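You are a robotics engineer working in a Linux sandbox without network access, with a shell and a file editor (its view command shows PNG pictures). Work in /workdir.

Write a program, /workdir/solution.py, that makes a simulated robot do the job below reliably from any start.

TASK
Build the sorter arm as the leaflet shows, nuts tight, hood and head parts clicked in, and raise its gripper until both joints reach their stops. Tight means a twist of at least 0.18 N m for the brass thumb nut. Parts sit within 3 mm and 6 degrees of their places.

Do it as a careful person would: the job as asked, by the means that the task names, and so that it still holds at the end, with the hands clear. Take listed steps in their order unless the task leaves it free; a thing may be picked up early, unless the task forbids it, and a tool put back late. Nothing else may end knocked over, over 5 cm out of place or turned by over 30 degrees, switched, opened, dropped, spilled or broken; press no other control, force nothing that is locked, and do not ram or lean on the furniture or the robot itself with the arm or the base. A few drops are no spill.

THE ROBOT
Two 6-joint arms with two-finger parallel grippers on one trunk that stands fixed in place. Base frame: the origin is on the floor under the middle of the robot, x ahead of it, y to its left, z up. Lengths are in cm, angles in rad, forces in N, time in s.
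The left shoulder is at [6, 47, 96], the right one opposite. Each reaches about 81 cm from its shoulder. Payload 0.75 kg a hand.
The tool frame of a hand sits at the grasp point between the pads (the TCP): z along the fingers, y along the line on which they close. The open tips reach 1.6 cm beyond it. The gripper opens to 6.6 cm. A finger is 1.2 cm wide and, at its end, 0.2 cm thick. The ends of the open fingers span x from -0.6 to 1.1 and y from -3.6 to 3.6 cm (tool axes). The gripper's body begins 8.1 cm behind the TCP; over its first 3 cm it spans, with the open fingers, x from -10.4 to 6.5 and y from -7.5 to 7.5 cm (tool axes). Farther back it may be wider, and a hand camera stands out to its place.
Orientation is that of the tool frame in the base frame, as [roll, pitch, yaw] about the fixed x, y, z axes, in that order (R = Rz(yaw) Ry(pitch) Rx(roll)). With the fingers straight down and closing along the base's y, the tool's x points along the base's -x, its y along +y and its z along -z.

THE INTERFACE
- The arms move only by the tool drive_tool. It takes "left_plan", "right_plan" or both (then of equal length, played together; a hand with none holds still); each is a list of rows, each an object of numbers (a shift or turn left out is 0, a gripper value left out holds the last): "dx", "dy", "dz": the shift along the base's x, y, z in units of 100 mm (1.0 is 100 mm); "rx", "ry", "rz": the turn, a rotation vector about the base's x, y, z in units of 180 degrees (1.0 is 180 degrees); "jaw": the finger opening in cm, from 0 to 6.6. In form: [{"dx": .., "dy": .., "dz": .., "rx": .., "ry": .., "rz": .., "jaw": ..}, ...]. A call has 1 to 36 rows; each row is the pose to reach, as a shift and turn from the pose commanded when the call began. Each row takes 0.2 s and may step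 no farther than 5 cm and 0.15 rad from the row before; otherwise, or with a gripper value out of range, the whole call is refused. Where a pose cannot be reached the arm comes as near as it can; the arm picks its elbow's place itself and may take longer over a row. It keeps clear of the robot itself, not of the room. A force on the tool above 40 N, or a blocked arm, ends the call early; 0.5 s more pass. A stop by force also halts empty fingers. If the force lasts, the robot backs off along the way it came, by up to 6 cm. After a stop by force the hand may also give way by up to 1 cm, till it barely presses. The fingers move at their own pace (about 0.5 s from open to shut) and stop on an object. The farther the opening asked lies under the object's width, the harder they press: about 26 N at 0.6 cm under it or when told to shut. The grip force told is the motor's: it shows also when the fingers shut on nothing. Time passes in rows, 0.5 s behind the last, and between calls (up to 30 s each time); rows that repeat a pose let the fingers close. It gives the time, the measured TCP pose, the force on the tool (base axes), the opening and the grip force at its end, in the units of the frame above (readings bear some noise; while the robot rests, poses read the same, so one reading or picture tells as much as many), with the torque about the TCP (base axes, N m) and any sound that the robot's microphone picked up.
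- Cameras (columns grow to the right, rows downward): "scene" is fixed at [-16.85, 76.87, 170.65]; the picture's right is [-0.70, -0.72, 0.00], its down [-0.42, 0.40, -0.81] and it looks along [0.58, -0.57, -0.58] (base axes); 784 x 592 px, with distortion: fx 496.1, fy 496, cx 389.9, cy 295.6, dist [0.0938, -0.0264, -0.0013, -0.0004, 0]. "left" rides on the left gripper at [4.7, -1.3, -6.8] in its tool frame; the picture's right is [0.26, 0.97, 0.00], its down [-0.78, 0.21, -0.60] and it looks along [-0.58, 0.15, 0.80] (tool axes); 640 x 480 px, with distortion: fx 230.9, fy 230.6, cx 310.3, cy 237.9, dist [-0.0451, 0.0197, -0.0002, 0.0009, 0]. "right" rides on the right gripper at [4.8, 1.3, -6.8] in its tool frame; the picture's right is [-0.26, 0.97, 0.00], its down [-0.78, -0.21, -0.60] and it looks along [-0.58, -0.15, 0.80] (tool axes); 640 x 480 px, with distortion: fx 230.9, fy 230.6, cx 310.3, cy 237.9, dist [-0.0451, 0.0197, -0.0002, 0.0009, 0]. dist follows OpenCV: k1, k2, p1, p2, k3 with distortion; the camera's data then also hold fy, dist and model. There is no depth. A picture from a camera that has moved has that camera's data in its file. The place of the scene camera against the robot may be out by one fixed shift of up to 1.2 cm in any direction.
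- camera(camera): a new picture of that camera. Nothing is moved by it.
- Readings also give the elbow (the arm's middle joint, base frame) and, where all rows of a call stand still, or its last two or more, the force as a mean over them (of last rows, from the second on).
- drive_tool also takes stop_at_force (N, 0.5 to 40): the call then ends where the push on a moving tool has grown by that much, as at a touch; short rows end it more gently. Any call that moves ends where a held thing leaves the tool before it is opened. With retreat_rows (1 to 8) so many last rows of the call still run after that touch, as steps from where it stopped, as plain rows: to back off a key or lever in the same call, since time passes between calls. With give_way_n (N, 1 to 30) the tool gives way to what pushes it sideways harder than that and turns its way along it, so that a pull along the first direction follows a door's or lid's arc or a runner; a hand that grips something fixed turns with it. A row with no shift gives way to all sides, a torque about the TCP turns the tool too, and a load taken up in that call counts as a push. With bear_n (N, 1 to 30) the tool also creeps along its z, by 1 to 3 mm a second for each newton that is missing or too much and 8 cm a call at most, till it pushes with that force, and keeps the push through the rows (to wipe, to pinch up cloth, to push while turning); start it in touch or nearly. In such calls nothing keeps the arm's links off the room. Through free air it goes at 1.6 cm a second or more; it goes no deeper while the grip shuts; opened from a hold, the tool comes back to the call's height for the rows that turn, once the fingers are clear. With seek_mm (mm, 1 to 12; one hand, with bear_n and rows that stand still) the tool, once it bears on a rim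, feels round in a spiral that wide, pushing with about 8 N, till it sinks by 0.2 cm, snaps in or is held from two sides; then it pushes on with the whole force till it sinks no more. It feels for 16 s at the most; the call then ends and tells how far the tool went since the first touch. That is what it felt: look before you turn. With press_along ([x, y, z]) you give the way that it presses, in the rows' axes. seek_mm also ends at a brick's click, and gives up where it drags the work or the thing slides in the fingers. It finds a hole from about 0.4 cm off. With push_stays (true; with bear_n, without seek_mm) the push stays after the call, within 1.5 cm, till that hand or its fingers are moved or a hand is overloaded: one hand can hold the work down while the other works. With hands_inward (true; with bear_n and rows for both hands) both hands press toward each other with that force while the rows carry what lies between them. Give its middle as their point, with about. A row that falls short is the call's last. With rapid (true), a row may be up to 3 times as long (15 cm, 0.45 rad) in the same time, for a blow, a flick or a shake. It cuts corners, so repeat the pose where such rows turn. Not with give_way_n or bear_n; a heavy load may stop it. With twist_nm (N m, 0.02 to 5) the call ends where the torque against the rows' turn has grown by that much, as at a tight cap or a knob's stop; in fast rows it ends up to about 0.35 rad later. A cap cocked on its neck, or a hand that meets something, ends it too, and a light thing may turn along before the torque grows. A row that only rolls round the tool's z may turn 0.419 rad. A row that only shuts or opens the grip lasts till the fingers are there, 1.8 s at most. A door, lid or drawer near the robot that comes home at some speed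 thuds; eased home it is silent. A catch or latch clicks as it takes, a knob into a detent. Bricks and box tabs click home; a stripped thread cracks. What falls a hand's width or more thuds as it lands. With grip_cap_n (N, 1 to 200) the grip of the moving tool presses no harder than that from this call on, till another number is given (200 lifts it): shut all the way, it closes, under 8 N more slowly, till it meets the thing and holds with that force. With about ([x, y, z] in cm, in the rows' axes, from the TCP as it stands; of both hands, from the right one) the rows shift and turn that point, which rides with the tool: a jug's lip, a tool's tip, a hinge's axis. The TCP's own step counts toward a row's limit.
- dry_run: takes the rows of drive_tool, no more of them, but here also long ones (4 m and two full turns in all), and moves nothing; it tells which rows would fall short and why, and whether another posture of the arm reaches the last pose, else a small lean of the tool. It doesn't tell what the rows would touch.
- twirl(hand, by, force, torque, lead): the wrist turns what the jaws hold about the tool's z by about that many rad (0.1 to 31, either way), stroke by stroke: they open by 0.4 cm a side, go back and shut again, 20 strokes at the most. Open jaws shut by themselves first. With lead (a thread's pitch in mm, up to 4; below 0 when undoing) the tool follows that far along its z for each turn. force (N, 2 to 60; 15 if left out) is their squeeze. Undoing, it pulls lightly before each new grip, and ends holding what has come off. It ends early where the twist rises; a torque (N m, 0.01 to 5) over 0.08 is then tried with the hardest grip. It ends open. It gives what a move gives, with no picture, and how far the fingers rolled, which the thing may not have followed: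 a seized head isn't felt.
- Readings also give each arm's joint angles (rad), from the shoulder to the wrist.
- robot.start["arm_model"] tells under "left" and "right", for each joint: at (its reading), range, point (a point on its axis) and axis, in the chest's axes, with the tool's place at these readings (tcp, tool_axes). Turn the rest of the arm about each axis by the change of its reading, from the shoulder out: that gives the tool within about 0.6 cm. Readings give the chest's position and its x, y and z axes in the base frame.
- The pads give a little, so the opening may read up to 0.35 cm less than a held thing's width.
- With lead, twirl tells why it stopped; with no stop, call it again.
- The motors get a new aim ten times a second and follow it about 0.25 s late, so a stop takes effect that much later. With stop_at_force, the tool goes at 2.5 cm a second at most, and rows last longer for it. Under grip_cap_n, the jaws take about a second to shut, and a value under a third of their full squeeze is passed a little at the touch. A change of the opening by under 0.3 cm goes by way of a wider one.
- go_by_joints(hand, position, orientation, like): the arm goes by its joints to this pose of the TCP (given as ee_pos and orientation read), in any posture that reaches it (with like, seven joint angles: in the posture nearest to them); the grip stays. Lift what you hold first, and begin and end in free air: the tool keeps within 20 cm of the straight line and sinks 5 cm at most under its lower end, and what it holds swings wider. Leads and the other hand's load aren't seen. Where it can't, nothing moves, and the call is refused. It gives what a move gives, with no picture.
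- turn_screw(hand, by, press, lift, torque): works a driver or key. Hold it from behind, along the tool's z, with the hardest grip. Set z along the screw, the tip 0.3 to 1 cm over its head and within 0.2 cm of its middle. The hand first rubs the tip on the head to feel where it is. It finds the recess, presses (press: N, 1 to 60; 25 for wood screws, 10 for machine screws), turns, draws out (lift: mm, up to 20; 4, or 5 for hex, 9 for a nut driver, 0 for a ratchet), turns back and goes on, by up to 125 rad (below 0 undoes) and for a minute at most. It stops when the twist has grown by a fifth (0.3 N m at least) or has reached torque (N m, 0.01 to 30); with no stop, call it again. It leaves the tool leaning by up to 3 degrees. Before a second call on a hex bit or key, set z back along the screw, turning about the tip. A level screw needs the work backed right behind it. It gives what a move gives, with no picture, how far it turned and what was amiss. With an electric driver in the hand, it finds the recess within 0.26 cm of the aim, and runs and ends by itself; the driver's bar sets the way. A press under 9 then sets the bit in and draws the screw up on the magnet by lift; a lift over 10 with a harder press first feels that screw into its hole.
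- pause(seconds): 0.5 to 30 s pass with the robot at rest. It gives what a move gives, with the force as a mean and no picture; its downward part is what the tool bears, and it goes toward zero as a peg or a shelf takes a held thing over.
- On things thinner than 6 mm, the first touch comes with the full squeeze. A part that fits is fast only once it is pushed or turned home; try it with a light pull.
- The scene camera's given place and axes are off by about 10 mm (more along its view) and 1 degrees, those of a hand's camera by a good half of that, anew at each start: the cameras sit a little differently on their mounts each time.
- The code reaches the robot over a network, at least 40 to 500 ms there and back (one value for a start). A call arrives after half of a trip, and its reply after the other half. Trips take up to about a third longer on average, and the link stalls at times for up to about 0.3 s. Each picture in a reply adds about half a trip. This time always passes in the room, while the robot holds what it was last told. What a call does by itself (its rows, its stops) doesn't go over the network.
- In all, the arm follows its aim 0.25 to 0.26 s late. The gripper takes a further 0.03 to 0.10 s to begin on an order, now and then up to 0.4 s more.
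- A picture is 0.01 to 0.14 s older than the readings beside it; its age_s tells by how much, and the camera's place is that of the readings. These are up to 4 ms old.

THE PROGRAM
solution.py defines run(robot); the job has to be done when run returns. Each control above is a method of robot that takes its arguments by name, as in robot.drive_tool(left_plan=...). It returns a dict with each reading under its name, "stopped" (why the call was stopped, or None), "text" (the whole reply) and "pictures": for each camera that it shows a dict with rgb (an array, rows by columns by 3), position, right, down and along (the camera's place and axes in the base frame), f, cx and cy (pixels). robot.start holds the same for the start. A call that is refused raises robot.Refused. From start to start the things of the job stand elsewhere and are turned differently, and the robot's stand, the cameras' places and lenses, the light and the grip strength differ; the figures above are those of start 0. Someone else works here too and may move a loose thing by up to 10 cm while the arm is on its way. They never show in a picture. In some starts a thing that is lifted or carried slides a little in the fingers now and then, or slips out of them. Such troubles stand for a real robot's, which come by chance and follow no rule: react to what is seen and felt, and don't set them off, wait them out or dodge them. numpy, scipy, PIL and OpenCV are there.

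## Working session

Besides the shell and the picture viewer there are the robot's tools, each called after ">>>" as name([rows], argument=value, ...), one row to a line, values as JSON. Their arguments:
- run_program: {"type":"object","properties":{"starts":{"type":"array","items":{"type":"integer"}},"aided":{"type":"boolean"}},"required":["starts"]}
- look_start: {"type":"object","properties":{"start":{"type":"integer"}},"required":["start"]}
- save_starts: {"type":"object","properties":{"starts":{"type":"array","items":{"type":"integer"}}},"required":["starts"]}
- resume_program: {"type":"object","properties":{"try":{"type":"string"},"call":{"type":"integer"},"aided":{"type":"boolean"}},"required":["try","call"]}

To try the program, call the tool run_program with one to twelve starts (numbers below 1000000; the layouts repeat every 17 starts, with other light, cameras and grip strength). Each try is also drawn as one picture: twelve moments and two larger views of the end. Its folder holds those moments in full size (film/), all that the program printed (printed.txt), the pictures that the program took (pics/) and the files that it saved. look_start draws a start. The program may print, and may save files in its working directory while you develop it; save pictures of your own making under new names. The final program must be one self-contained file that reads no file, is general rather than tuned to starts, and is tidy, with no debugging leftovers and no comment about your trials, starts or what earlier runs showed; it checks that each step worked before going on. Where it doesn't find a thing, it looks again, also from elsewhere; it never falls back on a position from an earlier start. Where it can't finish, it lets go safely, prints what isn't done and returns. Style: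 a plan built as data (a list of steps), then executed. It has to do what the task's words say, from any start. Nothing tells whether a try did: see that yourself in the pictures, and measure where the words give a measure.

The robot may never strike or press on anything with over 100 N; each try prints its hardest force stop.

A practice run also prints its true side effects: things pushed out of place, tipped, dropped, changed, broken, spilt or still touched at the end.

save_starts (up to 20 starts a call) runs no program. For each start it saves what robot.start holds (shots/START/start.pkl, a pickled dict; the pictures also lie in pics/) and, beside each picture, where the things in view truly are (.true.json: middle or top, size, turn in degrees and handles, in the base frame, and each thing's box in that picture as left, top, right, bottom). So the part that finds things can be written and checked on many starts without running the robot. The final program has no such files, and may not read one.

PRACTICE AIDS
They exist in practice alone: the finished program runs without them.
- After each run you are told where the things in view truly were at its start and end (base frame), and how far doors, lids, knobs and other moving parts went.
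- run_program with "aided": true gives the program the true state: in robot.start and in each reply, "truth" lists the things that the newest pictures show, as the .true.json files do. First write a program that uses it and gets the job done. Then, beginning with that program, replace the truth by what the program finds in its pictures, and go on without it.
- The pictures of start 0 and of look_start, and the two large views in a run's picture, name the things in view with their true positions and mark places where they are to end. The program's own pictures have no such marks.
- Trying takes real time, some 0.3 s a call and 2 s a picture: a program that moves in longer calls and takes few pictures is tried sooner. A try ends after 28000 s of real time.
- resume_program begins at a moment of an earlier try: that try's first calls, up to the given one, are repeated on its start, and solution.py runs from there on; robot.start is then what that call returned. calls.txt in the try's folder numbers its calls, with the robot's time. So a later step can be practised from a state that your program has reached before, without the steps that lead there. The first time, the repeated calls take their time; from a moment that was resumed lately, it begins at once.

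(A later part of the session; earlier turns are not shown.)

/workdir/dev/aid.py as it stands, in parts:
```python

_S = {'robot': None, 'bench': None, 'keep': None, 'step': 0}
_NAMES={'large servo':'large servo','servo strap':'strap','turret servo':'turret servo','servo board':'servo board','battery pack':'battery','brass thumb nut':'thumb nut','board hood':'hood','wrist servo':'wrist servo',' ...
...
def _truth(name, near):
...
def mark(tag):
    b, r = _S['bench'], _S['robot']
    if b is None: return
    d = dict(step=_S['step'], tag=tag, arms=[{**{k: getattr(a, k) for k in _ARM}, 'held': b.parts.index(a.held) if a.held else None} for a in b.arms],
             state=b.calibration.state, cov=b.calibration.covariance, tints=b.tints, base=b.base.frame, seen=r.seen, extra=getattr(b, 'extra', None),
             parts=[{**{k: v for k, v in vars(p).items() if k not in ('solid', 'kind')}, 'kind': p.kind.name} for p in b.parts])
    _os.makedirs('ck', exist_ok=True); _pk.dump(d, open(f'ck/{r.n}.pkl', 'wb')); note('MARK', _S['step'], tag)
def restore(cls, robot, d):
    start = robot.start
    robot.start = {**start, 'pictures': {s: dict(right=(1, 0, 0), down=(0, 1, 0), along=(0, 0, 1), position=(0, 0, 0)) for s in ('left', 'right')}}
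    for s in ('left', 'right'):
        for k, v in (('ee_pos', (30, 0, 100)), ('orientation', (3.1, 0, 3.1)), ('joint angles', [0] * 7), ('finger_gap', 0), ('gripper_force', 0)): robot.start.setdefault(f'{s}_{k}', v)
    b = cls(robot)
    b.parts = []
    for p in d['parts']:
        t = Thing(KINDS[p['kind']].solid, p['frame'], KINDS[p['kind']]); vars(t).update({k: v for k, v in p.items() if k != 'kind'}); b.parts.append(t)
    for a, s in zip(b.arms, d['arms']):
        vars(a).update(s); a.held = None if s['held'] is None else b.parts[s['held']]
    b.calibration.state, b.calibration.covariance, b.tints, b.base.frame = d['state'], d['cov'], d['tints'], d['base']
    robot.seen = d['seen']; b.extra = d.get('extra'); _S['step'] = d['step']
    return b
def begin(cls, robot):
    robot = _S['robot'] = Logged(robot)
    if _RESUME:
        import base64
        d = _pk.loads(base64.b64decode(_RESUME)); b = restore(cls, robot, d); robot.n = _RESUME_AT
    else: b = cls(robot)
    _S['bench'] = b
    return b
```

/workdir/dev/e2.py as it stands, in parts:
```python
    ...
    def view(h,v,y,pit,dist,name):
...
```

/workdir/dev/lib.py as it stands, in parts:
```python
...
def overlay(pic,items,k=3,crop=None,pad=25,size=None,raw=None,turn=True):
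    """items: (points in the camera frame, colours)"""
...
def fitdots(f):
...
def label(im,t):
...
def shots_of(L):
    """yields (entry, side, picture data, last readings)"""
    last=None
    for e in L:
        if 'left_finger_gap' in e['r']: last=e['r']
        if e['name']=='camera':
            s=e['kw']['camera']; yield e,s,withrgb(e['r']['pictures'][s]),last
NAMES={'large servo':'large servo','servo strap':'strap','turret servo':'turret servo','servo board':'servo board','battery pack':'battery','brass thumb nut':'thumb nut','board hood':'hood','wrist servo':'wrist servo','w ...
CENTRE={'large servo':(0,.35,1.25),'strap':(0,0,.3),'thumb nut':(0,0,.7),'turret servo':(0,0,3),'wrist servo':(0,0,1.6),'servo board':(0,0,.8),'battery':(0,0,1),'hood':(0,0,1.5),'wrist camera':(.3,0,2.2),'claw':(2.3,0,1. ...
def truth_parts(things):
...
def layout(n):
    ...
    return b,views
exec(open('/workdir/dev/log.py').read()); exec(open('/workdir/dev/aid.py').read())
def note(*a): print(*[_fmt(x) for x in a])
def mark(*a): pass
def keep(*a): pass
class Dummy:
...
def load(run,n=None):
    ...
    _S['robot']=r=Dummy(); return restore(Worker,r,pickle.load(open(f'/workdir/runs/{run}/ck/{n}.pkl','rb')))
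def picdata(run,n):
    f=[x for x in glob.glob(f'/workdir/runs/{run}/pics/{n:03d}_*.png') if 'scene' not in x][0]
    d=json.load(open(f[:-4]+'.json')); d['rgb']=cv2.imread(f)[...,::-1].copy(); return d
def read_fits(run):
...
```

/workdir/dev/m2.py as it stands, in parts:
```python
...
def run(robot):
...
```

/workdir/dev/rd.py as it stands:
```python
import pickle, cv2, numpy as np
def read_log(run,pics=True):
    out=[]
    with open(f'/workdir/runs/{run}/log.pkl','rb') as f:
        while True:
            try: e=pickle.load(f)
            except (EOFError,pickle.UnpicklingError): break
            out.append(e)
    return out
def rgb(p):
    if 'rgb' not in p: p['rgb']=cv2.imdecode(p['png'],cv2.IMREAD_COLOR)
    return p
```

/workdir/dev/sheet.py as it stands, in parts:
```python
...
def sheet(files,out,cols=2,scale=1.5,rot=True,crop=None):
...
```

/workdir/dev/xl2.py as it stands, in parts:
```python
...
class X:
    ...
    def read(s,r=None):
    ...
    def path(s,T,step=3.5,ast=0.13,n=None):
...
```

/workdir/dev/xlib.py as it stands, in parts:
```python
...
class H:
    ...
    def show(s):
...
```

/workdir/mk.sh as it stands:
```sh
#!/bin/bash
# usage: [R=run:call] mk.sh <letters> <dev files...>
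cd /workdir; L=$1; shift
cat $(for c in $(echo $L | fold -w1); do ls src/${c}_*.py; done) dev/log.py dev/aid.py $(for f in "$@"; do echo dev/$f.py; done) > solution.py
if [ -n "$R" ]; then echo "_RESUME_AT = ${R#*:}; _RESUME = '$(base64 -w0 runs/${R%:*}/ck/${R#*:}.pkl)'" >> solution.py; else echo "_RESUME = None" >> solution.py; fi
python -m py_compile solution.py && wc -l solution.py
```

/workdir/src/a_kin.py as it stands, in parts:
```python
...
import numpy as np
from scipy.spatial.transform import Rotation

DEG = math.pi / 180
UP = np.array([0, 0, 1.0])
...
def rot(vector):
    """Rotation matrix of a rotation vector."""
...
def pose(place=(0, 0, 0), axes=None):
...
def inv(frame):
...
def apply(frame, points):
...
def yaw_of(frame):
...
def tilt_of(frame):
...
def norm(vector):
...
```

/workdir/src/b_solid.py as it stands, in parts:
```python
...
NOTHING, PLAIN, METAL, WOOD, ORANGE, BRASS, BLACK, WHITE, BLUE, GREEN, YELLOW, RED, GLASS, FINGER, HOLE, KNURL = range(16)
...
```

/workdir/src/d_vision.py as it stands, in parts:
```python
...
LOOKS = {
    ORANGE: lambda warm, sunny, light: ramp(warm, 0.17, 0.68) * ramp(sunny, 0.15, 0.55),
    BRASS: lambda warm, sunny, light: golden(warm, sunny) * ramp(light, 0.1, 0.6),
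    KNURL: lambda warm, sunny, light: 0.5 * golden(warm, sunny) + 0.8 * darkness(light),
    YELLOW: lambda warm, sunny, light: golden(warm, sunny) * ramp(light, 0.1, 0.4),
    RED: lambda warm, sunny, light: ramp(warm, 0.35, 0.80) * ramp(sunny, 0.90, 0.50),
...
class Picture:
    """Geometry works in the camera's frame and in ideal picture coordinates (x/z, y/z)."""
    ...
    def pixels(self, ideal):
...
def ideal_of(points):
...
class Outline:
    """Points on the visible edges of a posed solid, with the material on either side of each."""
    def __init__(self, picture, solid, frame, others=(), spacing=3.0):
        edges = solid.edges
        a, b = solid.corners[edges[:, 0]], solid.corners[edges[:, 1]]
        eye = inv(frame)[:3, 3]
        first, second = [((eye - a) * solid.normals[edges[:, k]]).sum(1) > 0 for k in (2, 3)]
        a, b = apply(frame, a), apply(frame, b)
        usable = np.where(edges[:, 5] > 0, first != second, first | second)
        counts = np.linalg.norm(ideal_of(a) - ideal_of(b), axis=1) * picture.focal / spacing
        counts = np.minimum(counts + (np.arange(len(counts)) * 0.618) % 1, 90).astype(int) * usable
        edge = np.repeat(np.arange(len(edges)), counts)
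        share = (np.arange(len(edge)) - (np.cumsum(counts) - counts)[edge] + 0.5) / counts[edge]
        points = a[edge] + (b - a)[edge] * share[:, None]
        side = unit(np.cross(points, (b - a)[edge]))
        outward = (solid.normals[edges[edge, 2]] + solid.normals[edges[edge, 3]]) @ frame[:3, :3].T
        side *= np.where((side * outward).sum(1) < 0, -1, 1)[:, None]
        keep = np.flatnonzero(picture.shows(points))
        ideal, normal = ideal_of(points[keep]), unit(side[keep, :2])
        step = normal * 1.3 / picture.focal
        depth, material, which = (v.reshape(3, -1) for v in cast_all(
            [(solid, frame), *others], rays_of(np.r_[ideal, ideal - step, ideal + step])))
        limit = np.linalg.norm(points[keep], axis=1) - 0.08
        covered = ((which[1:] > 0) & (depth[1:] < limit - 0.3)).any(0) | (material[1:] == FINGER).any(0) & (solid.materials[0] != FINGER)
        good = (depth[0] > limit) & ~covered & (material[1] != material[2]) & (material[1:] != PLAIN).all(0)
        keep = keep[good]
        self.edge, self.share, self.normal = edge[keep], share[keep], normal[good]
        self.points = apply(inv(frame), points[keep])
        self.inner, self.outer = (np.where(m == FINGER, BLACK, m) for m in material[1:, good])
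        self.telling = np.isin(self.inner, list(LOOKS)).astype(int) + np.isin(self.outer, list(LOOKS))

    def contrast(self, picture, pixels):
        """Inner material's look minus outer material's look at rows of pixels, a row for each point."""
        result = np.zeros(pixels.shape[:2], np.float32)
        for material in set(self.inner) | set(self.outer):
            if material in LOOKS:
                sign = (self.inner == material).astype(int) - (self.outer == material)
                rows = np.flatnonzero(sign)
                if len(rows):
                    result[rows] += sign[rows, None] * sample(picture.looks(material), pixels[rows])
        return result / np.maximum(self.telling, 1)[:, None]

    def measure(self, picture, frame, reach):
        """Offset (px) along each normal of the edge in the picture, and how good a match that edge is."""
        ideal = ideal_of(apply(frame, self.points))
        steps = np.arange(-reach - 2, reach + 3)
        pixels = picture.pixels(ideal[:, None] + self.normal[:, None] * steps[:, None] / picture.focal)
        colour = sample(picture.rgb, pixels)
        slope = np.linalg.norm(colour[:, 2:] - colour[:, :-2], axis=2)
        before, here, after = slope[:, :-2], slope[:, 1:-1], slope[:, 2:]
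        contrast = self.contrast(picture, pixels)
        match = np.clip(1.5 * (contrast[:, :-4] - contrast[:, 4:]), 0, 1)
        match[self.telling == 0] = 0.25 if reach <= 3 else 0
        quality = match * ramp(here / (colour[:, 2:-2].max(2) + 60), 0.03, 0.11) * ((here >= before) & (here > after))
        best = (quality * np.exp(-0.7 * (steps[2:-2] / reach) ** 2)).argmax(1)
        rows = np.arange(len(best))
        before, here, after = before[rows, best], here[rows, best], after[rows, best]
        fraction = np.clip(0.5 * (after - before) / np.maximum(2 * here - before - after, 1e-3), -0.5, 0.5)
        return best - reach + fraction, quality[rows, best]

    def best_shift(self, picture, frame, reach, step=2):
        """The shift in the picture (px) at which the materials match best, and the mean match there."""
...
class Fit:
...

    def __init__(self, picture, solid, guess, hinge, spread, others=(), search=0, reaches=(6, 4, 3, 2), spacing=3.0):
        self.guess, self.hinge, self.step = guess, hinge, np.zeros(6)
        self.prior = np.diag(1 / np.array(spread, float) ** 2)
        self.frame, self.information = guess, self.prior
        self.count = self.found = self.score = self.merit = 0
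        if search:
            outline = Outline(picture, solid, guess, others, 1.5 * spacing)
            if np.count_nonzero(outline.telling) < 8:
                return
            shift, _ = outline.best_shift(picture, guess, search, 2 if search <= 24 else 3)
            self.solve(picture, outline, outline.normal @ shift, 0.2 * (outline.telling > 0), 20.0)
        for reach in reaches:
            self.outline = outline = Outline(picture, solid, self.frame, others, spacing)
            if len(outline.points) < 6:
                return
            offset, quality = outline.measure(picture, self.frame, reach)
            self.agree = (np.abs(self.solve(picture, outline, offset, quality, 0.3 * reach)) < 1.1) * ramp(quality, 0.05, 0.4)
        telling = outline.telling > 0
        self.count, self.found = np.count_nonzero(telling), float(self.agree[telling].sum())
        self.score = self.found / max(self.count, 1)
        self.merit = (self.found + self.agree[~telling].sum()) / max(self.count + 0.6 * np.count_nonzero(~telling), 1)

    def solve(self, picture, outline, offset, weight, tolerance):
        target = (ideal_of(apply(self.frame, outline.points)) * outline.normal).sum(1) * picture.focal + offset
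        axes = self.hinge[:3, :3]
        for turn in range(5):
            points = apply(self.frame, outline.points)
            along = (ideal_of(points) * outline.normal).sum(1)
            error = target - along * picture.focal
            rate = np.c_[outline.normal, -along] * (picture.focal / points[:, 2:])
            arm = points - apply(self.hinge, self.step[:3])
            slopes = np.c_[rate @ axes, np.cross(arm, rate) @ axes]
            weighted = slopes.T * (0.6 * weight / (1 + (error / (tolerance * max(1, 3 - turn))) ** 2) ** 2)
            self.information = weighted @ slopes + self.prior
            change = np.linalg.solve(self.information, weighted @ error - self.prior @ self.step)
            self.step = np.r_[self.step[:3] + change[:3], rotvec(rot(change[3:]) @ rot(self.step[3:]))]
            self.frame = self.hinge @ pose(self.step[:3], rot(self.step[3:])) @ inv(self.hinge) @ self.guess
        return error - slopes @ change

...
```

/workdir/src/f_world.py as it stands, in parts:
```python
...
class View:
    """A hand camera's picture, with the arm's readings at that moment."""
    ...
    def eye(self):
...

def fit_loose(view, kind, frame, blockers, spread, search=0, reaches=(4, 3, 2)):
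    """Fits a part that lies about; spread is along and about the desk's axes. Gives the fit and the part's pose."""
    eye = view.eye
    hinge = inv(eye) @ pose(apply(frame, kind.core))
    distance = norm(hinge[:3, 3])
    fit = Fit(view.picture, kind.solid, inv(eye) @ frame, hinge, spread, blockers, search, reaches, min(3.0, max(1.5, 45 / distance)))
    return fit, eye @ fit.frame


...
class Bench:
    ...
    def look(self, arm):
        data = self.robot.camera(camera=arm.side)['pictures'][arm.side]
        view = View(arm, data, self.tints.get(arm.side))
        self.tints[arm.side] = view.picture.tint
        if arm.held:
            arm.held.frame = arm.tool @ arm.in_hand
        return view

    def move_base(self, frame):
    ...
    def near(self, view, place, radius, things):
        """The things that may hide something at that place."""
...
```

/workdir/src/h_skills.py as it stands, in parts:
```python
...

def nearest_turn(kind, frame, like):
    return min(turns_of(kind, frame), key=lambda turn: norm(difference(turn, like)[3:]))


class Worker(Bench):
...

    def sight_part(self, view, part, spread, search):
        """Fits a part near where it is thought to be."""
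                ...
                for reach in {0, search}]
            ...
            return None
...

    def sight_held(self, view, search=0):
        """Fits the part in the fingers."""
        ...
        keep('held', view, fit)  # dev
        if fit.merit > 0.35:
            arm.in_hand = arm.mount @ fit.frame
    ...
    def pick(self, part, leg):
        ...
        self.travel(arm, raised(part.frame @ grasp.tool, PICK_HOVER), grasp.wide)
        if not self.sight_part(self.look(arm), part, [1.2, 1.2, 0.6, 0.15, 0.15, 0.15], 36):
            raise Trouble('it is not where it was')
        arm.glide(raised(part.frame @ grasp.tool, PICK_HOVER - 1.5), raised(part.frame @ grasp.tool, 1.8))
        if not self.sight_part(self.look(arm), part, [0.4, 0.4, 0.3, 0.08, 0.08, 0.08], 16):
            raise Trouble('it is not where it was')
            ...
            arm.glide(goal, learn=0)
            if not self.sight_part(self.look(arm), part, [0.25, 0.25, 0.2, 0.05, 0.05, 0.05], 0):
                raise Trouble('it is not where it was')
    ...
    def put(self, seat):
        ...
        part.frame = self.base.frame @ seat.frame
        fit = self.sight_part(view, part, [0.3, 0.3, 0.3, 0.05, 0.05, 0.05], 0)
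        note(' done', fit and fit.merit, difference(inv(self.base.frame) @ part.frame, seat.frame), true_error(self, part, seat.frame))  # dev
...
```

```bash
cd /workdir && for s in 21 24 16; do tail -n +4 runs/011_start$s/notes.txt; echo; done; cat > dev/show.py <<'EOF'
from lib import *
# usage: show.py [size] run:n[:tag] ...   (n negative: from the end)
args=sys.argv[1:]; size=int(args.pop(0)) if args[0].isdigit() else 400; ims=[]; run=None
for a in args:
    p=a.split(':')
    if '_' in p[0]: run=p.pop(0).replace('_','_start'); F=read_fits(run)
    n=int(p[0]); mode=p[1] if len(p)>1 else ''
    if n<0: n=sorted({f['n'] for f in F})[n]
    fs=[f for f in F if f['n']==n]; d=picdata(run,n); pic=Picture(d)
    items=[(f['points'],np.where((f['agree']>0.2)[:,None],(0,255,0),np.where((f['telling']>0)[:,None],(255,0,255),(0,200,255)))) for f in fs[::-1]]
    if mode=='full' or not items: im=overlay(pic,items,crop=(0,0,640,480),size=size,raw=d['rgb'])
    else:
        if 'r' in mode: items=[(items[0][0],items[0][1])]; 
        im=overlay(pic,items,crop='auto',size=size,raw=np.clip(255*(d['rgb']/255.)**0.75,0,255),pad=60 if 'w' in mode else 25)
        if 'r' in mode:
            px=pic.pixels(ideal_of(items[0][0])); pad=60 if 'w' in mode else 25; lo=px.min(0)-pad;hi=px.max(0)+pad;m=(lo+hi)/2;h=(hi-lo).max()/2
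            im=overlay(pic,[],crop=(*(m-h),*(m+h)),size=size,raw=np.clip(255*(d['rgb']/255.)**0.75,0,255))
    ims.append(label(im,f"{run[-2:]}:{n} "+' '.join(f"{f['merit']:.2f}" for f in fs)))
sheet(ims,'/workdir/v/a.png',max(1,min(len(ims),1600//size)),1,False)
EOF
sed -i "s|    f=\[x for x in glob.glob(f'/workdir/runs/{run}/pics/{n:03d}_\*.png') if 'scene' not in x\]\[0\]|    f=[x for x in glob.glob(f'/workdir/runs/{run}/pics/{n-offset(run):03d}_*.png') if 'scene' not in x][0]|" dev/lib.py; cat >> dev/lib.py <<'EOF'
def offset(run): return 0
EOF
ls runs/011_start24/pics | tail -8; cd dev; python show.py 011_21:-2 -1 011_24:-3 -2 -1 011_16:-3 -2 -1
```

```text
20 turret servo right -0/10 1.64 relay
28  at [-0.3 0.2 -0.7|0.2 -0.4 0.0]
29  gap 0.03 32.90
31  held 0.84 [0.2 -0.1 -0.1|0.7 -0.7 0.7] 0.03
33   see 0.88 0.77 [0.0 -2.4 22.6|0.0 -0.2 -0.3] T[-0.6 -2.0 24.0|t2 0.0]
38   see 0.85 0.70 [0.1 1.4 9.2|-0.5 -0.7 -0.1] T[-1.6 1.0 10.0|t1 0.0]
43   see 0.80 0.67 [-1.4 -1.5 8.5|-0.1 -0.1 0.2] T[-2.6 -2.0 9.0|t2 0.0]
46   see 0.84 0.65 [-0.6 0.7 8.9|0.1 -0.1 0.2] T[-1.6 -0.0 9.0|t2 0.0]
48   see 0.74 0.35 [-0.6 0.0 0.7|-1.6 -0.1 -0.2] T[-1.6 1.0 0.0|t2 0.0]
50   see 0.79 0.36 [-0.9 1.1 0.6|-0.0 0.1 0.4] T[-1.6 1.0 0.0|t1 0.0]
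52 turret servo left -0/15 1.03 
61 TROUBLE it is not where it was

20 turret servo right -90/0 1.33 relay
28  at [-1.6 -1.5 -3.0|-5.1 1.3 1.0]
32  at [-0.9 0.3 -2.0|-4.6 0.8 -0.9]
35 TROUBLE it is not where it was

20 turret servo right -90/0 1.03 relay
28  at [0.4 -0.3 -2.5|-4.4 0.9 0.3]
31  at [-0.7 -0.8 -3.7|-4.1 0.5 0.4]
35  at [0.8 -0.3 -0.8|-3.5 0.6 -0.5]
36  gap 0.67 32.70
37 TROUBLE the fingers did not close on it

032_right.json
032_right.png
036_right.json
036_right.png
041_right.json
041_right.png
044_right.json
044_right.pngTraceback (most recent call last):
  File "/workdir/dev/show.py", line 9, in <module>
    fs=[f for f in F if f['n']==n]; d=picdata(run,n); pic=Picture(d)
                                      ~~~~~~~^^^^^^^
  File "/workdir/dev/lib.py", line 118, in picdata
    f=[x for x in glob.glob(f'/workdir/runs/{run}/pics/{n-offset(run):03d}_*.png') if 'scene' not in x][0]
      ~~~~~~~~~~~~~~~~~~~~~~~~~~~~~~~~~~~~~~~~~~~~~~~~~~~~~~~~~~~~~~~~~~~~~~~~~~~~~~~~~~~~~~~~~~~~~~~~~^^^
IndexError: list index out of range
```

View /workdir/v/a.png

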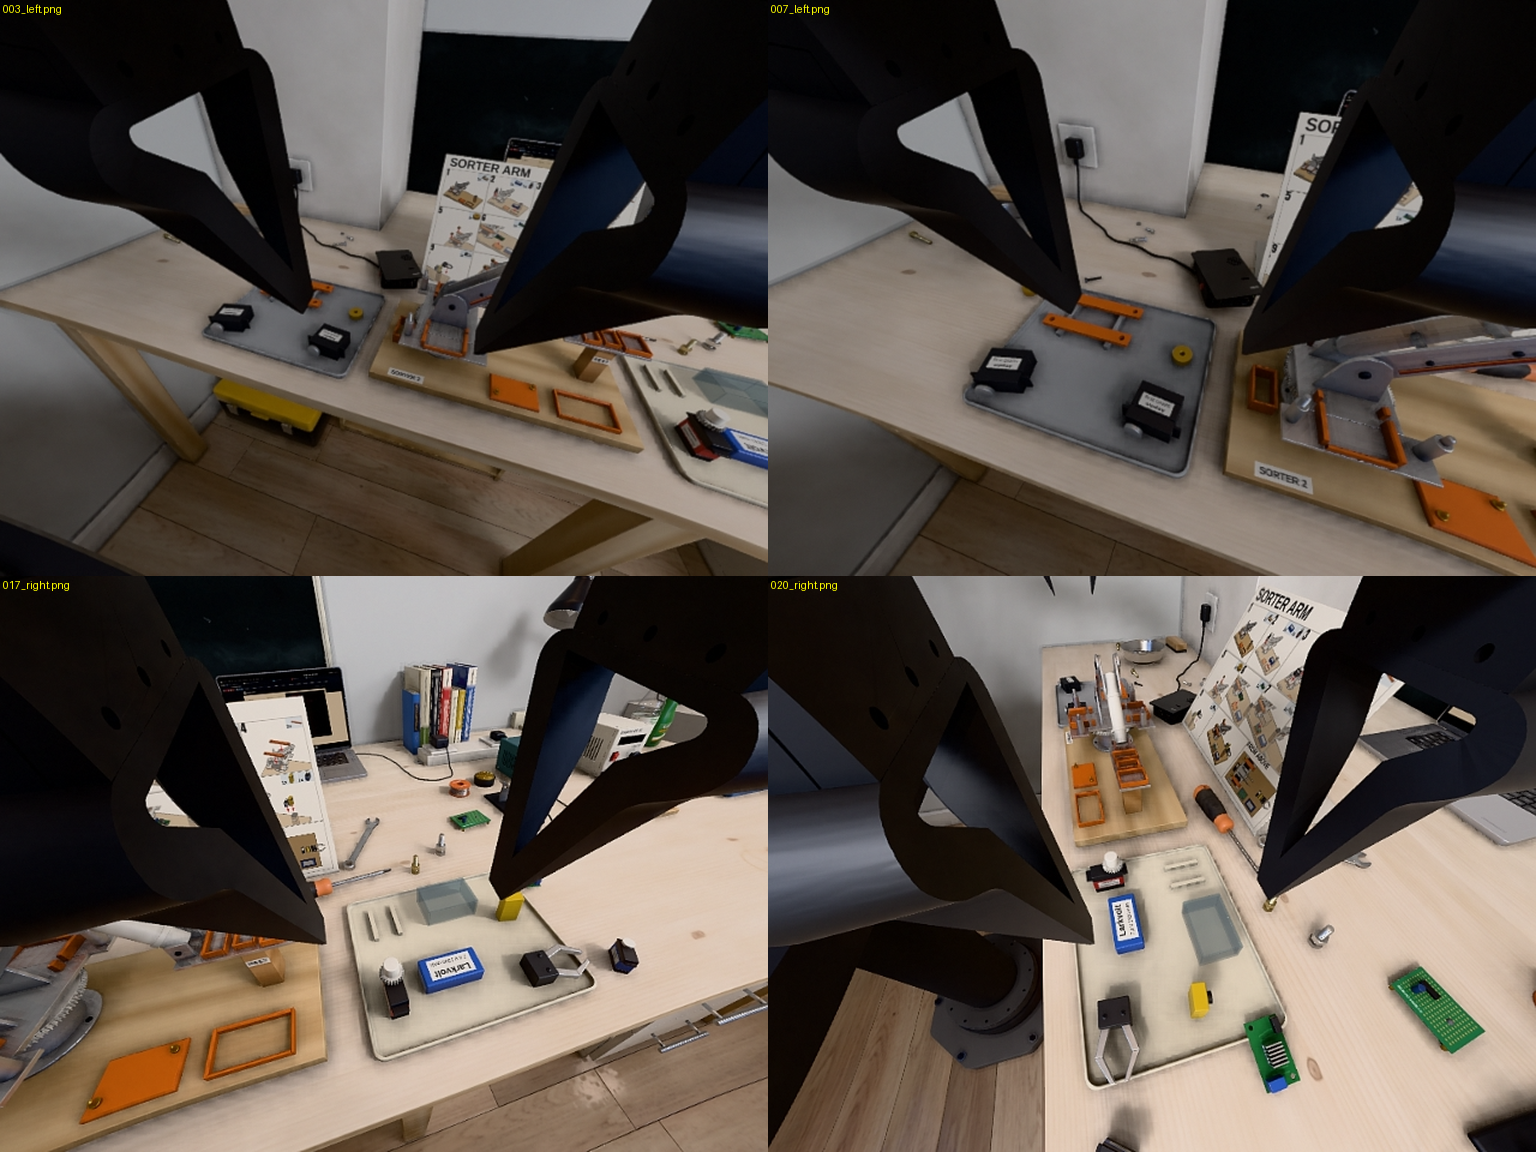

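```bash
cd /workdir && python - <<'EOF'
s=open('dev/lib.py').read()
i=s.index('def picdata'); j=s.index("    d=json.load(open(f[:-4]")
s=s[:i]+'''@functools.lru_cache(None)
def picfiles(run):
    calls=[e['n'] for e in read_log(run) if e['name']=='camera']
    files=sorted(glob.glob(f'/workdir/runs/{run}/pics/*.png'),key=lambda f:int(os.path.basename(f).split('_')[0]))
    files=[f for f in files if not os.path.basename(f).startswith('000')]
    return dict(zip(calls[::-1],files[::-1]))
def picdata(run,n):
    f=picfiles(run)[n]
'''+s[j:]
open('dev/lib.py','w').write(s)
EOF
cd dev; rm ../v/a.png; python show.py 011_21:-2 -1 011_24:-3 -2 -1 011_16:-3 -2 -1
```

```text
(no output)
```

View /workdir/v/a.png

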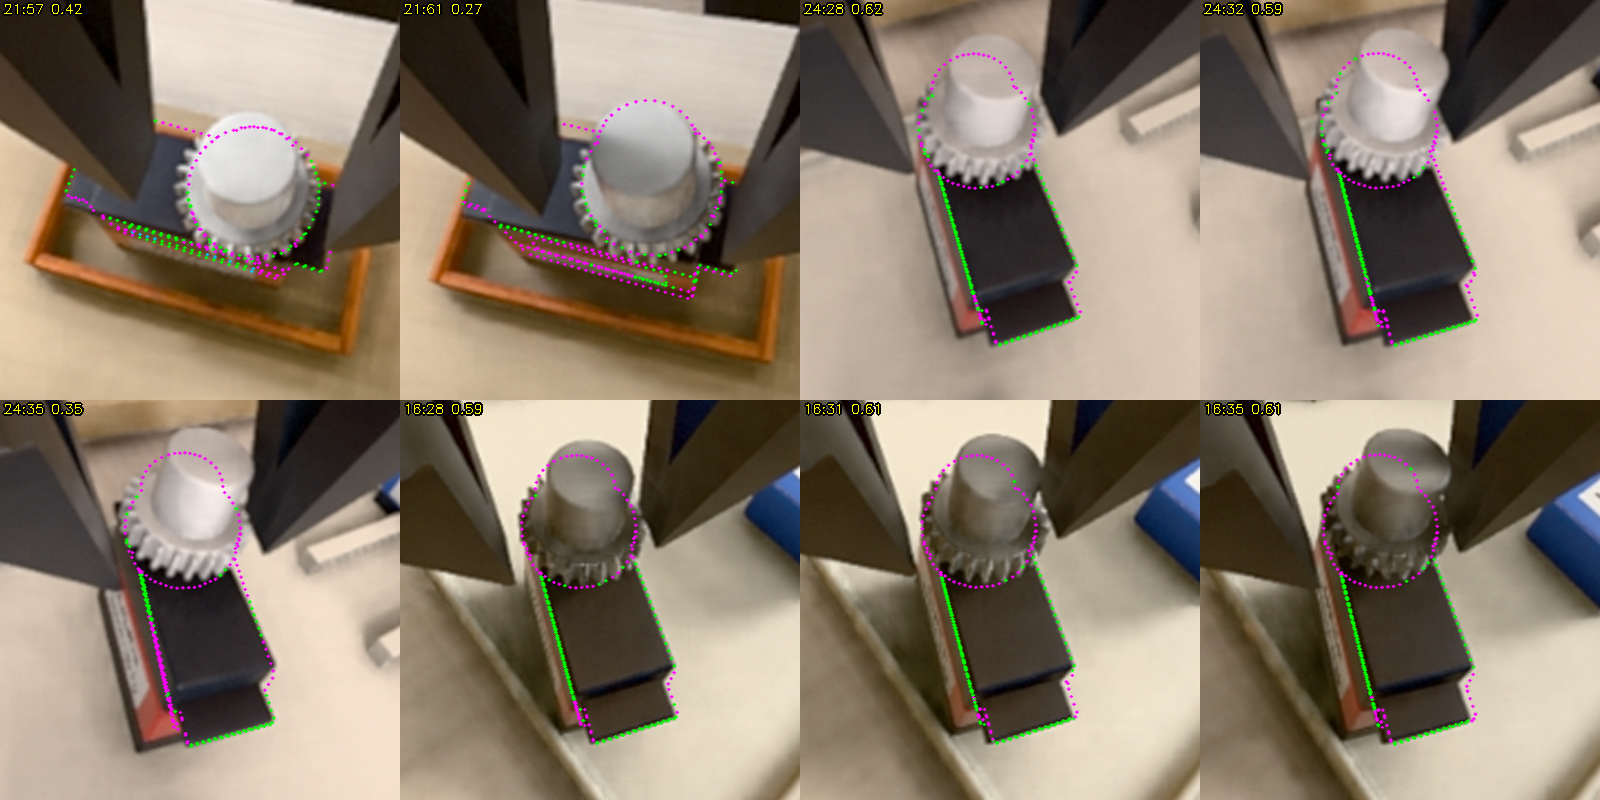

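```bash
cd /workdir && python - <<'EOF'
def sub(f,a,b,n=1):
    s=open(f).read(); assert a in s,(f,a); open(f,'w').write(s.replace(a,b) if n==0 else s.replace(a,b,n))
sub('dev/aid.py',"; note('MARK', _S['step'], tag)","\n    if tag != 'look': note('MARK', _S['step'], tag)")
sub('dev/aid.py',"seen=r.seen, extra","seen=r.seen[-40:] if tag == 'look' else r.seen, truth=r.truth, extra")
sub('dev/aid.py',"robot.seen = d['seen'];","robot.seen = d['seen']; robot.truth = d.get('truth', []);")
sub('dev/aid.py',"f'ck/{r.n}.pkl'","f'ck/{r.n}.pkl' if tag != 'look' else f'ck/{r.n}.look'")
sub('src/f_world.py',"""            arm.held.frame = arm.tool @ arm.in_hand
        return view""","""            arm.held.frame = arm.tool @ arm.in_hand
        mark('look')  # dev
        return view""")
EOF
cat >> dev/lib.py <<'EOF'
def at_look(run,n):
    _S['robot']=r=Dummy(); b=restore(Worker,r,pickle.load(open(f'/workdir/runs/{run}/ck/{n}.look','rb'))); r.n=n
    side=picfiles(run)[n].split('_')[-1][:-4]; arm=b.arms[side=='right']
    return b,View(arm,picdata(run,n),b.tints[side])
EOF
cat > dev/replay.py <<'EOF'
# replays an old run offline with its own code, to write the look snapshots
import sys,os,shutil; from lib import read_log,picdata
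for run in sys.argv[1:]:
    L=read_log(run); src=open(f'/workdir/runs/{run}/solution.py').read().replace("            arm.held.frame = arm.tool @ arm.in_hand\n        return view","            arm.held.frame = arm.tool @ arm.in_hand\n        mark('look')\n        return view")
    src=src[:src.index("_S = {'robot'")]+open('/workdir/dev/aid.py').read()+src[src.index("    _S['bench'] = b\n    return b\n")+33:]
    class R:
        Refused=Exception; k=0; start=L[0]['r']
        def __getattr__(s,name):
            def call(**kw):
                s.k+=1; e=L[s.k]; assert e['name']==name
                if name=='camera': e['r']['pictures'][kw['camera']]['rgb']=picdata(run,e['n'])['rgb']
                return e['r']
            return call
    shutil.rmtree('/tmp/rp',ignore_errors=True); os.makedirs('/tmp/rp'); os.chdir('/tmp/rp'); G={}; exec(src,G)
    try: G['run'](R())
    except Exception as e: print(run,repr(e))
    os.system(f'cp /tmp/rp/ck/*.look /workdir/runs/{run}/ck/')
EOF
cd dev; python replay.py 011_start21 011_start24 011_start16 010_start21 010_start20 010_start16; python - <<'EOF'
from lib import *
for n in range(17):
    print(n,[(k,t,round(f[2,3],1)) for k,f,t in truth_parts(layout(n)) if t>0],end='; ')
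EOF
```

```text
2 it is not where it was
2 it is not where it was
2 the fingers did not close on it
010_start21 Trouble('no free way for the left arm')
010_start20 Trouble('no free way for the left arm')
010_start16 Trouble('no free way for the left arm')
0 [('servo board', 13, np.float64(75.7))]; 1 [('thumb nut', 22, np.float64(75.2))]; 2 []; 3 [('servo board', 16, np.float64(76.1))]; 4 [('servo board', 4, np.float64(76.1)), ('thumb nut', 8, np.float64(75.5))]; 5 [('thumb nut', 7, np.float64(75.5))]; 6 [('servo board', 8, np.float64(75.8)), ('thumb nut', 23, np.float64(75.2))]; 7 [('thumb nut', 6, np.float64(75.5))]; 8 []; 9 [('servo board', 4, np.float64(76.2))]; 10 []; 11 []; 12 [('servo board', 10, np.float64(76.0))]; 13 [('servo board', 4, np.float64(76.2)), ('thumb nut', 7, np.float64(75.5))]; 14 [('servo board', 10, np.float64(75.7))]; 15 [('thumb nut', 20, np.float64(75.2))]; 16 [('servo board', 5, np.float64(76.1))]; 
```

```bash
cd /workdir && python - <<'EOF'
def sub(f,a,b,n=1):
    s=open(f).read(); assert a in s,(f,a); open(f,'w').write(s.replace(a,b) if n==0 else s.replace(a,b,n))
f='src/d_vision.py'
sub(f,"""        self.telling = np.isin(self.inner, list(LOOKS)).astype(int) + np.isin(self.outer, list(LOOKS))
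""","""        self.telling = np.isin(self.inner, list(LOOKS)).astype(int) + np.isin(self.outer, list(LOOKS))
        self.telling[(self.inner == WHITE) & (self.outer == NOTHING)] = 0
""")
sub(f,"""        result = np.zeros(pixels.shape[:2], np.float32)
""","""        result = np.zeros(pixels.shape[:2], np.float32)
""")
sub(f,"rows = np.flatnonzero(sign)","rows = np.flatnonzero(sign * self.telling)")
sub(f,"match[self.telling == 0] = 0.25 if reach <= 3 else 0","match[self.telling == 0] = 0.3 if reach <= 3 else 0.15 if reach <= 6 else 0")
sub(f,"reaches=(6, 4, 3, 2), spacing=3.0):\n        self.guess, self.hinge, self.step = guess, hinge, np.zeros(6)","reaches=(6, 4, 3, 2), spacing=3.0, start=np.zeros(6)):\n        self.guess, self.hinge, self.step = guess, hinge, start")
sub(f,"self.frame, self.information = guess, self.prior\n        self.count = self.found = self.score = self.merit = 0","self.frame, self.information = self.placed(), self.prior\n        self.count = self.found = self.score = self.merit = self.evidence = 0")
sub(f,"outline = Outline(picture, solid, guess, others, 1.5 * spacing)","outline = Outline(picture, solid, self.frame, others, 1.5 * spacing)")
sub(f,"outline.best_shift(picture, guess, search,","outline.best_shift(picture, self.frame, search,")
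sub(f,"""np.count_nonzero(~telling), 1)

""","""np.count_nonzero(~telling), 1)
        self.evidence = self.agree.sum() - 0.4 * self.count - 0.25 * np.count_nonzero(~telling) - self.step @ self.prior @ self.step

    def placed(self):
        return self.hinge @ pose(self.step[:3], rot(self.step[3:])) @ inv(self.hinge) @ self.guess

""")
sub(f,"            self.frame = self.hinge @ pose(self.step[:3], rot(self.step[3:])) @ inv(self.hinge) @ self.guess","            self.frame = self.placed()")
f='src/f_world.py'
sub(f,"search=0, reaches=(4, 3, 2)):","search=0, reaches=(4, 3, 2), start=np.zeros(6)):")
sub(f,"min(3.0, max(1.5, 45 / distance)))","min(3.0, max(1.5, 45 / distance)), start)")
s=open('src/h_skills.py').read()
i=s.index('    def sight_part'); j=s.index('    def sight_held')
s=s[:i]+'''    def sight_part(self, view, part, slack):
        """Fits a part within about slack (cm) of where it is thought to be. It stands level unless the picture says otherwise."""
        kind = part.kind
        others = [thing for thing in [self.base] + self.parts if thing is not part]
        blockers = view.blockers(self.near(view, apply(part.frame, kind.core), kind.radius, others))
        turn = 0.03 + 0.08 * slack
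        starts = [np.array([0, 0, z, 0, 0, yaw]) * (0, 0, min(slack, 0.5), 0, 0, turn) for z, yaw in ((0, 0), (1, 0), (-1, 0), (0, 1), (0, -1))]

        def best(frame, tipping):
            spread = [slack, slack, 0.15 + 0.3 * slack, tipping, tipping, turn]
            fits = [fit_loose(view, kind, frame, blockers, spread, 0, (4, 3, 2))]
            fits += [fit_loose(view, kind, frame, blockers, spread, int(10 + 24 * slack), (8, 6, 4, 3, 2), start) for start in starts]
            return max(fits, key=lambda each: each[0].evidence)

        fit, frame = best(levelled(kind, part.frame), 0.012)
        for guess in (frame, part.frame):
            tipped, tipped_frame = best(guess, turn)
            if tilt_of(tipped_frame) > 2.5 * DEG and tipped.evidence > fit.evidence + 0.06 * fit.count:
                fit, frame = tipped, tipped_frame
        keep('part', view, fit)  # dev
        if fit.merit < 0.3:
            return None
        part.frame = frame
        return fit

'''+s[j:]
s=s.replace('''def nearest_turn''','''def levelled(kind, frame):
    return pose(apply(frame, kind.core), rot(np.cross(frame[:3, 2], UP) / np.sinc(tilt_of(frame) / math.pi)) @ frame[:3, :3]) @ pose(-kind.core)


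def nearest_turn''')
s=s.replace("[1.2, 1.2, 0.6, 0.15, 0.15, 0.15], 36)","1.2)").replace("[0.4, 0.4, 0.3, 0.08, 0.08, 0.08], 16)","0.4)").replace("[0.25, 0.25, 0.2, 0.05, 0.05, 0.05], 0)","0.25)").replace("[0.3, 0.3, 0.3, 0.05, 0.05, 0.05], 0)","0.3)")
open('src/h_skills.py','w').write(s)
sub('dev/m2.py',"[0.3, 0.3, 0.3, 0.05, 0.05, 0.05], 0)","0.3)")
EOF
cat > dev/u2.py <<'EOF'
from lib import *
import lib
# re-runs the close-up part fits of runs; chained like in the program
ims=[]
for run in sys.argv[2:]:
    run=run.replace('_','_start'); F=[f for f in read_fits(run) if f['tag']=='part']; last=None
    for f in F:
        b,v=at_look(run,f['n']); c=(v.eye@f['frame'])[:3,3]; p=min(b.parts,key=lambda p:norm(p.frame[:3,3]-c))
        if sys.argv[1] not in p.kind.name: continue
        chained=last and last[0]==p.kind.name and f['n']-last[1]<6 and norm(last[2][:3,3]-c)<2
        if chained: p.frame=last[2]
        t=time.time(); fit=b.sight_part(v,p,0.3 if chained else 1.2); t=time.time()-t; last=(p.kind.name,f['n'],p.frame)
        T=lib._truth(p.kind.name,c); per=360/p.kind.folds
        print(run[-2:],f['n'],p.kind.name[:7],f"{f['merit']:.2f}->{fit.merit if fit else 0:.2f}",T and (np.round(10*(apply(p.frame,CENTRE[p.kind.name])-T['centre'])),round((yaw_of(p.frame)/DEG-T['yaw']+per/2)%per-per/2,1),round(tilt_of(p.frame)/DEG,1),T.get('tilt')),f'{t:.1f}s')
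        if fit: ims.append(label(overlay(v.picture,[fitdots(fit)],crop='auto',size=260),f"{run[-2:]}:{f['n']}"))
sheet(ims[:18],'/workdir/v/a.png',6,1,False)
EOF
cd dev; rm ../v/a.png; python u2.py turret 011_21 011_24 011_16
```

```text
21 23 turret  0.70->0.72 (array([-0., -2., -2.]), -0.3, 0.2, 0) 0.4s
21 25 turret  0.77->0.79 (array([ 0., -2., -2.]), -0.3, 0.2, 0) 0.3s
21 28 turret  0.75->0.77 (array([ 0., -2., -1.]), -0.5, 0.2, 0) 0.4s
21 55 turret  0.73->0.75 (array([-2.,  0.,  3.]), 0.2, 4.9, 0) 0.4s
21 57 turret  0.42->0.58 (array([-3.,  1.,  2.]), 0.8, 11.2, 0) 0.4s
21 61 turret  0.27->0.56 (array([-3.,  0.,  3.]), 1.0, 13.4, 0) 0.4s
24 23 turret  0.63->0.61 (array([ 5.,  0., -5.]), -0.1, 0.7, 0) 0.4s
24 25 turret  0.60->0.77 (array([ 5.,  0., -4.]), -0.4, 5.7, 0) 0.3s
24 28 turret  0.62->0.73 (array([ 5.,  1., -3.]), 0.9, 0.3, 0) 0.4s
24 32 turret  0.59->0.67 (array([ 5.,  0., -3.]), 0.9, 0.3, 0) 0.4s
24 35 turret  0.35->0.72 (array([ 6.,  1., -3.]), 0.9, 0.3, 0) 0.4s
16 23 turret  0.62->0.71 (array([ 6., -5., -3.]), -1.2, 0.3, 0) 0.4s
16 25 turret  0.64->0.76 (array([ 5., -5., -4.]), -1.5, 1.4, 0) 0.4s
16 28 turret  0.59->0.72 (array([ 5., -6., -4.]), -1.1, 7.7, 0) 0.4s
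16 31 turret  0.61->0.65 (array([ 5., -5., -2.]), -0.4, 0.3, 0) 0.6s
16 35 turret  0.61->0.57 (array([ 4., -6., -3.]), -0.3, 0.3, 0) 0.4s
```

View /workdir/v/a.png

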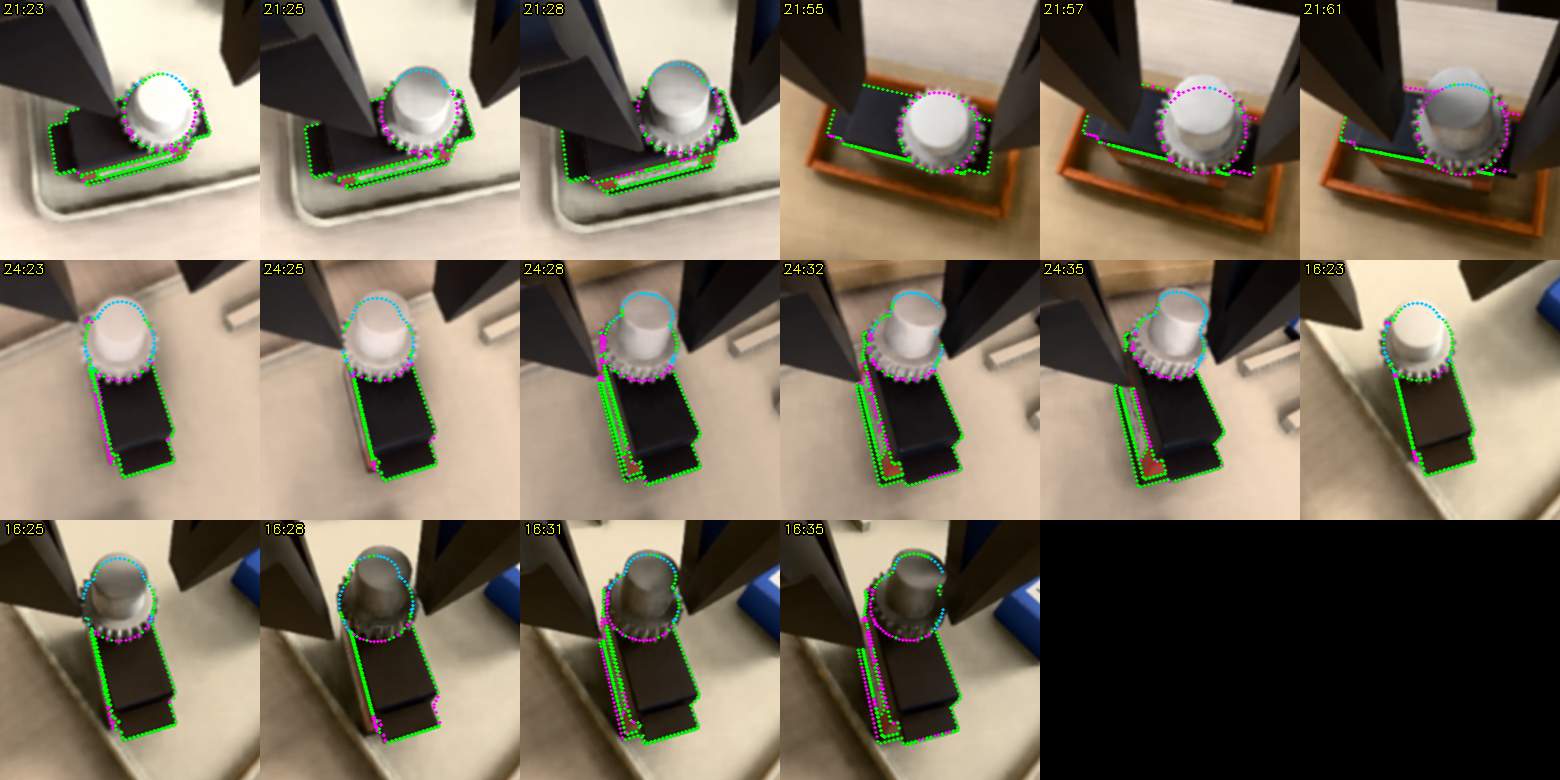

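```bash
cd /workdir && cat > dev/ed.py <<'EOF'
def sub(f,a,b,n=1):
    f='/workdir/'+f if f[0]!='/' else f
    s=open(f).read(); assert a in s,(f,a); open(f,'w').write(s.replace(a,b) if n==0 else s.replace(a,b,n))
def between(f,a,b,new):
    f='/workdir/'+f; s=open(f).read(); i=s.index(a); j=s.index(b,i) if b else len(s); open(f,'w').write(s[:i]+new+s[j:])
EOF
cd dev; python - <<'EOF'
from ed import *
sub('src/a_kin.py',"from scipy.spatial.transform","from scipy.spatial import cKDTree\nfrom scipy.spatial.transform")
sub('src/d_vision.py',"""        keep = keep[good]
""","""        good = np.flatnonzero(good)
        good = np.delete(good, cKDTree(ideal[good]).query_pairs(0.55 * spacing / picture.focal, output_type='ndarray')[:, 1])
        keep = keep[good]
""")
EOF
python u2.py turret 011_21 011_24 011_16; python u2.py a 010_21 010_20 010_16
```

```text
21 23 turret  0.70->0.69 (array([-0., -2., -2.]), -0.4, 0.1, 0) 0.4s
21 25 turret  0.77->0.75 (array([ 0., -2., -2.]), -0.2, 0.1, 0) 0.3s
21 28 turret  0.75->0.73 (array([ 1., -2., -1.]), -0.4, 0.1, 0) 0.3s
21 55 turret  0.73->0.61 (array([-3.,  0.,  1.]), -0.0, 0.1, 0) 0.4s
21 57 turret  0.42->0.42 (array([-2.,  1.,  1.]), 0.3, 0.2, 0) 0.4s
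21 61 turret  0.27->0.38 (array([-2.,  0., -0.]), 0.8, 0.1, 0) 0.4s
24 23 turret  0.63->0.74 (array([ 5.,  0., -3.]), 0.2, 3.2, 0) 0.3s
24 25 turret  0.60->0.60 (array([ 6.,  0., -5.]), -0.1, 0.1, 0) 0.3s
24 28 turret  0.62->0.72 (array([ 5.,  0., -2.]), 0.9, 0.2, 0) 0.3s
24 32 turret  0.59->0.68 (array([ 5.,  0., -2.]), 0.9, 0.3, 0) 0.4s
24 35 turret  0.35->0.71 (array([ 6.,  1., -3.]), 0.7, 0.3, 0) 0.4s
16 23 turret  0.62->0.72 (array([ 6., -5., -2.]), -0.8, 0.1, 0) 0.4s
16 25 turret  0.64->0.73 (array([ 5., -5., -3.]), -0.8, 0.1, 0) 0.3s
16 28 turret  0.59->0.54 (array([ 5., -5., -2.]), -0.4, 0.2, 0) 0.4s
16 31 turret  0.61->0.60 (array([ 5., -5., -2.]), -0.6, 0.2, 0) 0.4s
16 35 turret  0.61->0.55 (array([ 4., -6., -3.]), -0.5, 0.2, 0) 0.4s
21 23 battery 0.91->0.91 (array([-0., -2., -7.]), 0.4, 0.3, 0) 0.3s
21 25 battery 0.90->0.89 (array([-0., -2., -7.]), 0.4, 0.6, 0) 0.4s
21 27 battery 0.86->0.91 (array([-0., -2., -7.]), 0.4, 0.6, 0) 0.4s
21 47 battery 0.92->0.89 (array([-1.,  0., -5.]), -0.2, 1.0, 0) 0.5s
21 50 large s 0.86->0.89 (array([-0.,  0., -5.]), -0.3, 0.2, 0) 0.3s
21 52 large s 0.83->0.85 (array([-0.,  0., -5.]), -0.3, 0.2, 0) 0.3s
21 55 large s 0.78->0.80 (array([-0.,  0., -4.]), -0.3, 0.6, 0) 0.3s
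20 23 battery 0.99->0.99 (array([ 3., -2., -6.]), 0.3, 0.2, 0) 0.4s
20 25 battery 1.00->1.00 (array([ 3., -2., -5.]), 0.2, 0.1, 0) 0.3s
20 29 battery 0.99->1.00 (array([ 3., -2., -5.]), 0.2, 0.2, 0) 0.4s
20 44 battery 0.99->0.99 (array([-1., -0., -4.]), -0.0, 0.5, 0) 0.4s
20 47 large s 0.93->0.94 (array([-4.,  2., -2.]), 0.2, 0.5, 0) 0.3s
20 49 large s 0.89->0.91 (array([-4.,  2., -2.]), 0.3, 0.6, 0) 0.3s
20 52 large s 0.87->0.87 (array([-3.,  2., -2.]), 0.3, 0.8, 0) 0.3s
16 23 battery 1.00->1.00 (array([ 5., -6., -8.]), -0.3, 0.1, 0) 0.4s
16 25 battery 1.00->1.00 (array([ 4., -6., -7.]), -0.3, 0.2, 0) 0.3s
16 28 battery 0.98->0.98 (array([ 4., -6., -7.]), -0.4, 0.2, 0) 0.4s
16 50 battery 0.96->0.88 (array([ 6., -3., -5.]), -0.2, 0.3, 0) 0.5s
16 53 large s 0.92->0.94 (array([ 6., -4., -4.]), 0.0, 0.4, 0) 0.3s
16 55 large s 0.91->0.92 (array([ 6., -4., -4.]), 0.1, 0.6, 0) 0.3s
16 57 large s 0.88->0.89 (array([ 6., -4., -4.]), 0.0, 0.8, 0) 0.3s
```

```bash
cd /workdir && sed -i 's/fit.evidence + 0.06 \* fit.count/fit.evidence + 0.1 * fit.count/; s/if fit.merit < 0.3:/if fit.merit < 0.25:/; s/if fit.merit > 0.35:/if fit.merit > 0.3:/' src/h_skills.py && ./mk.sh abcdefgh m2
```

```text
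1703 solution.py
```

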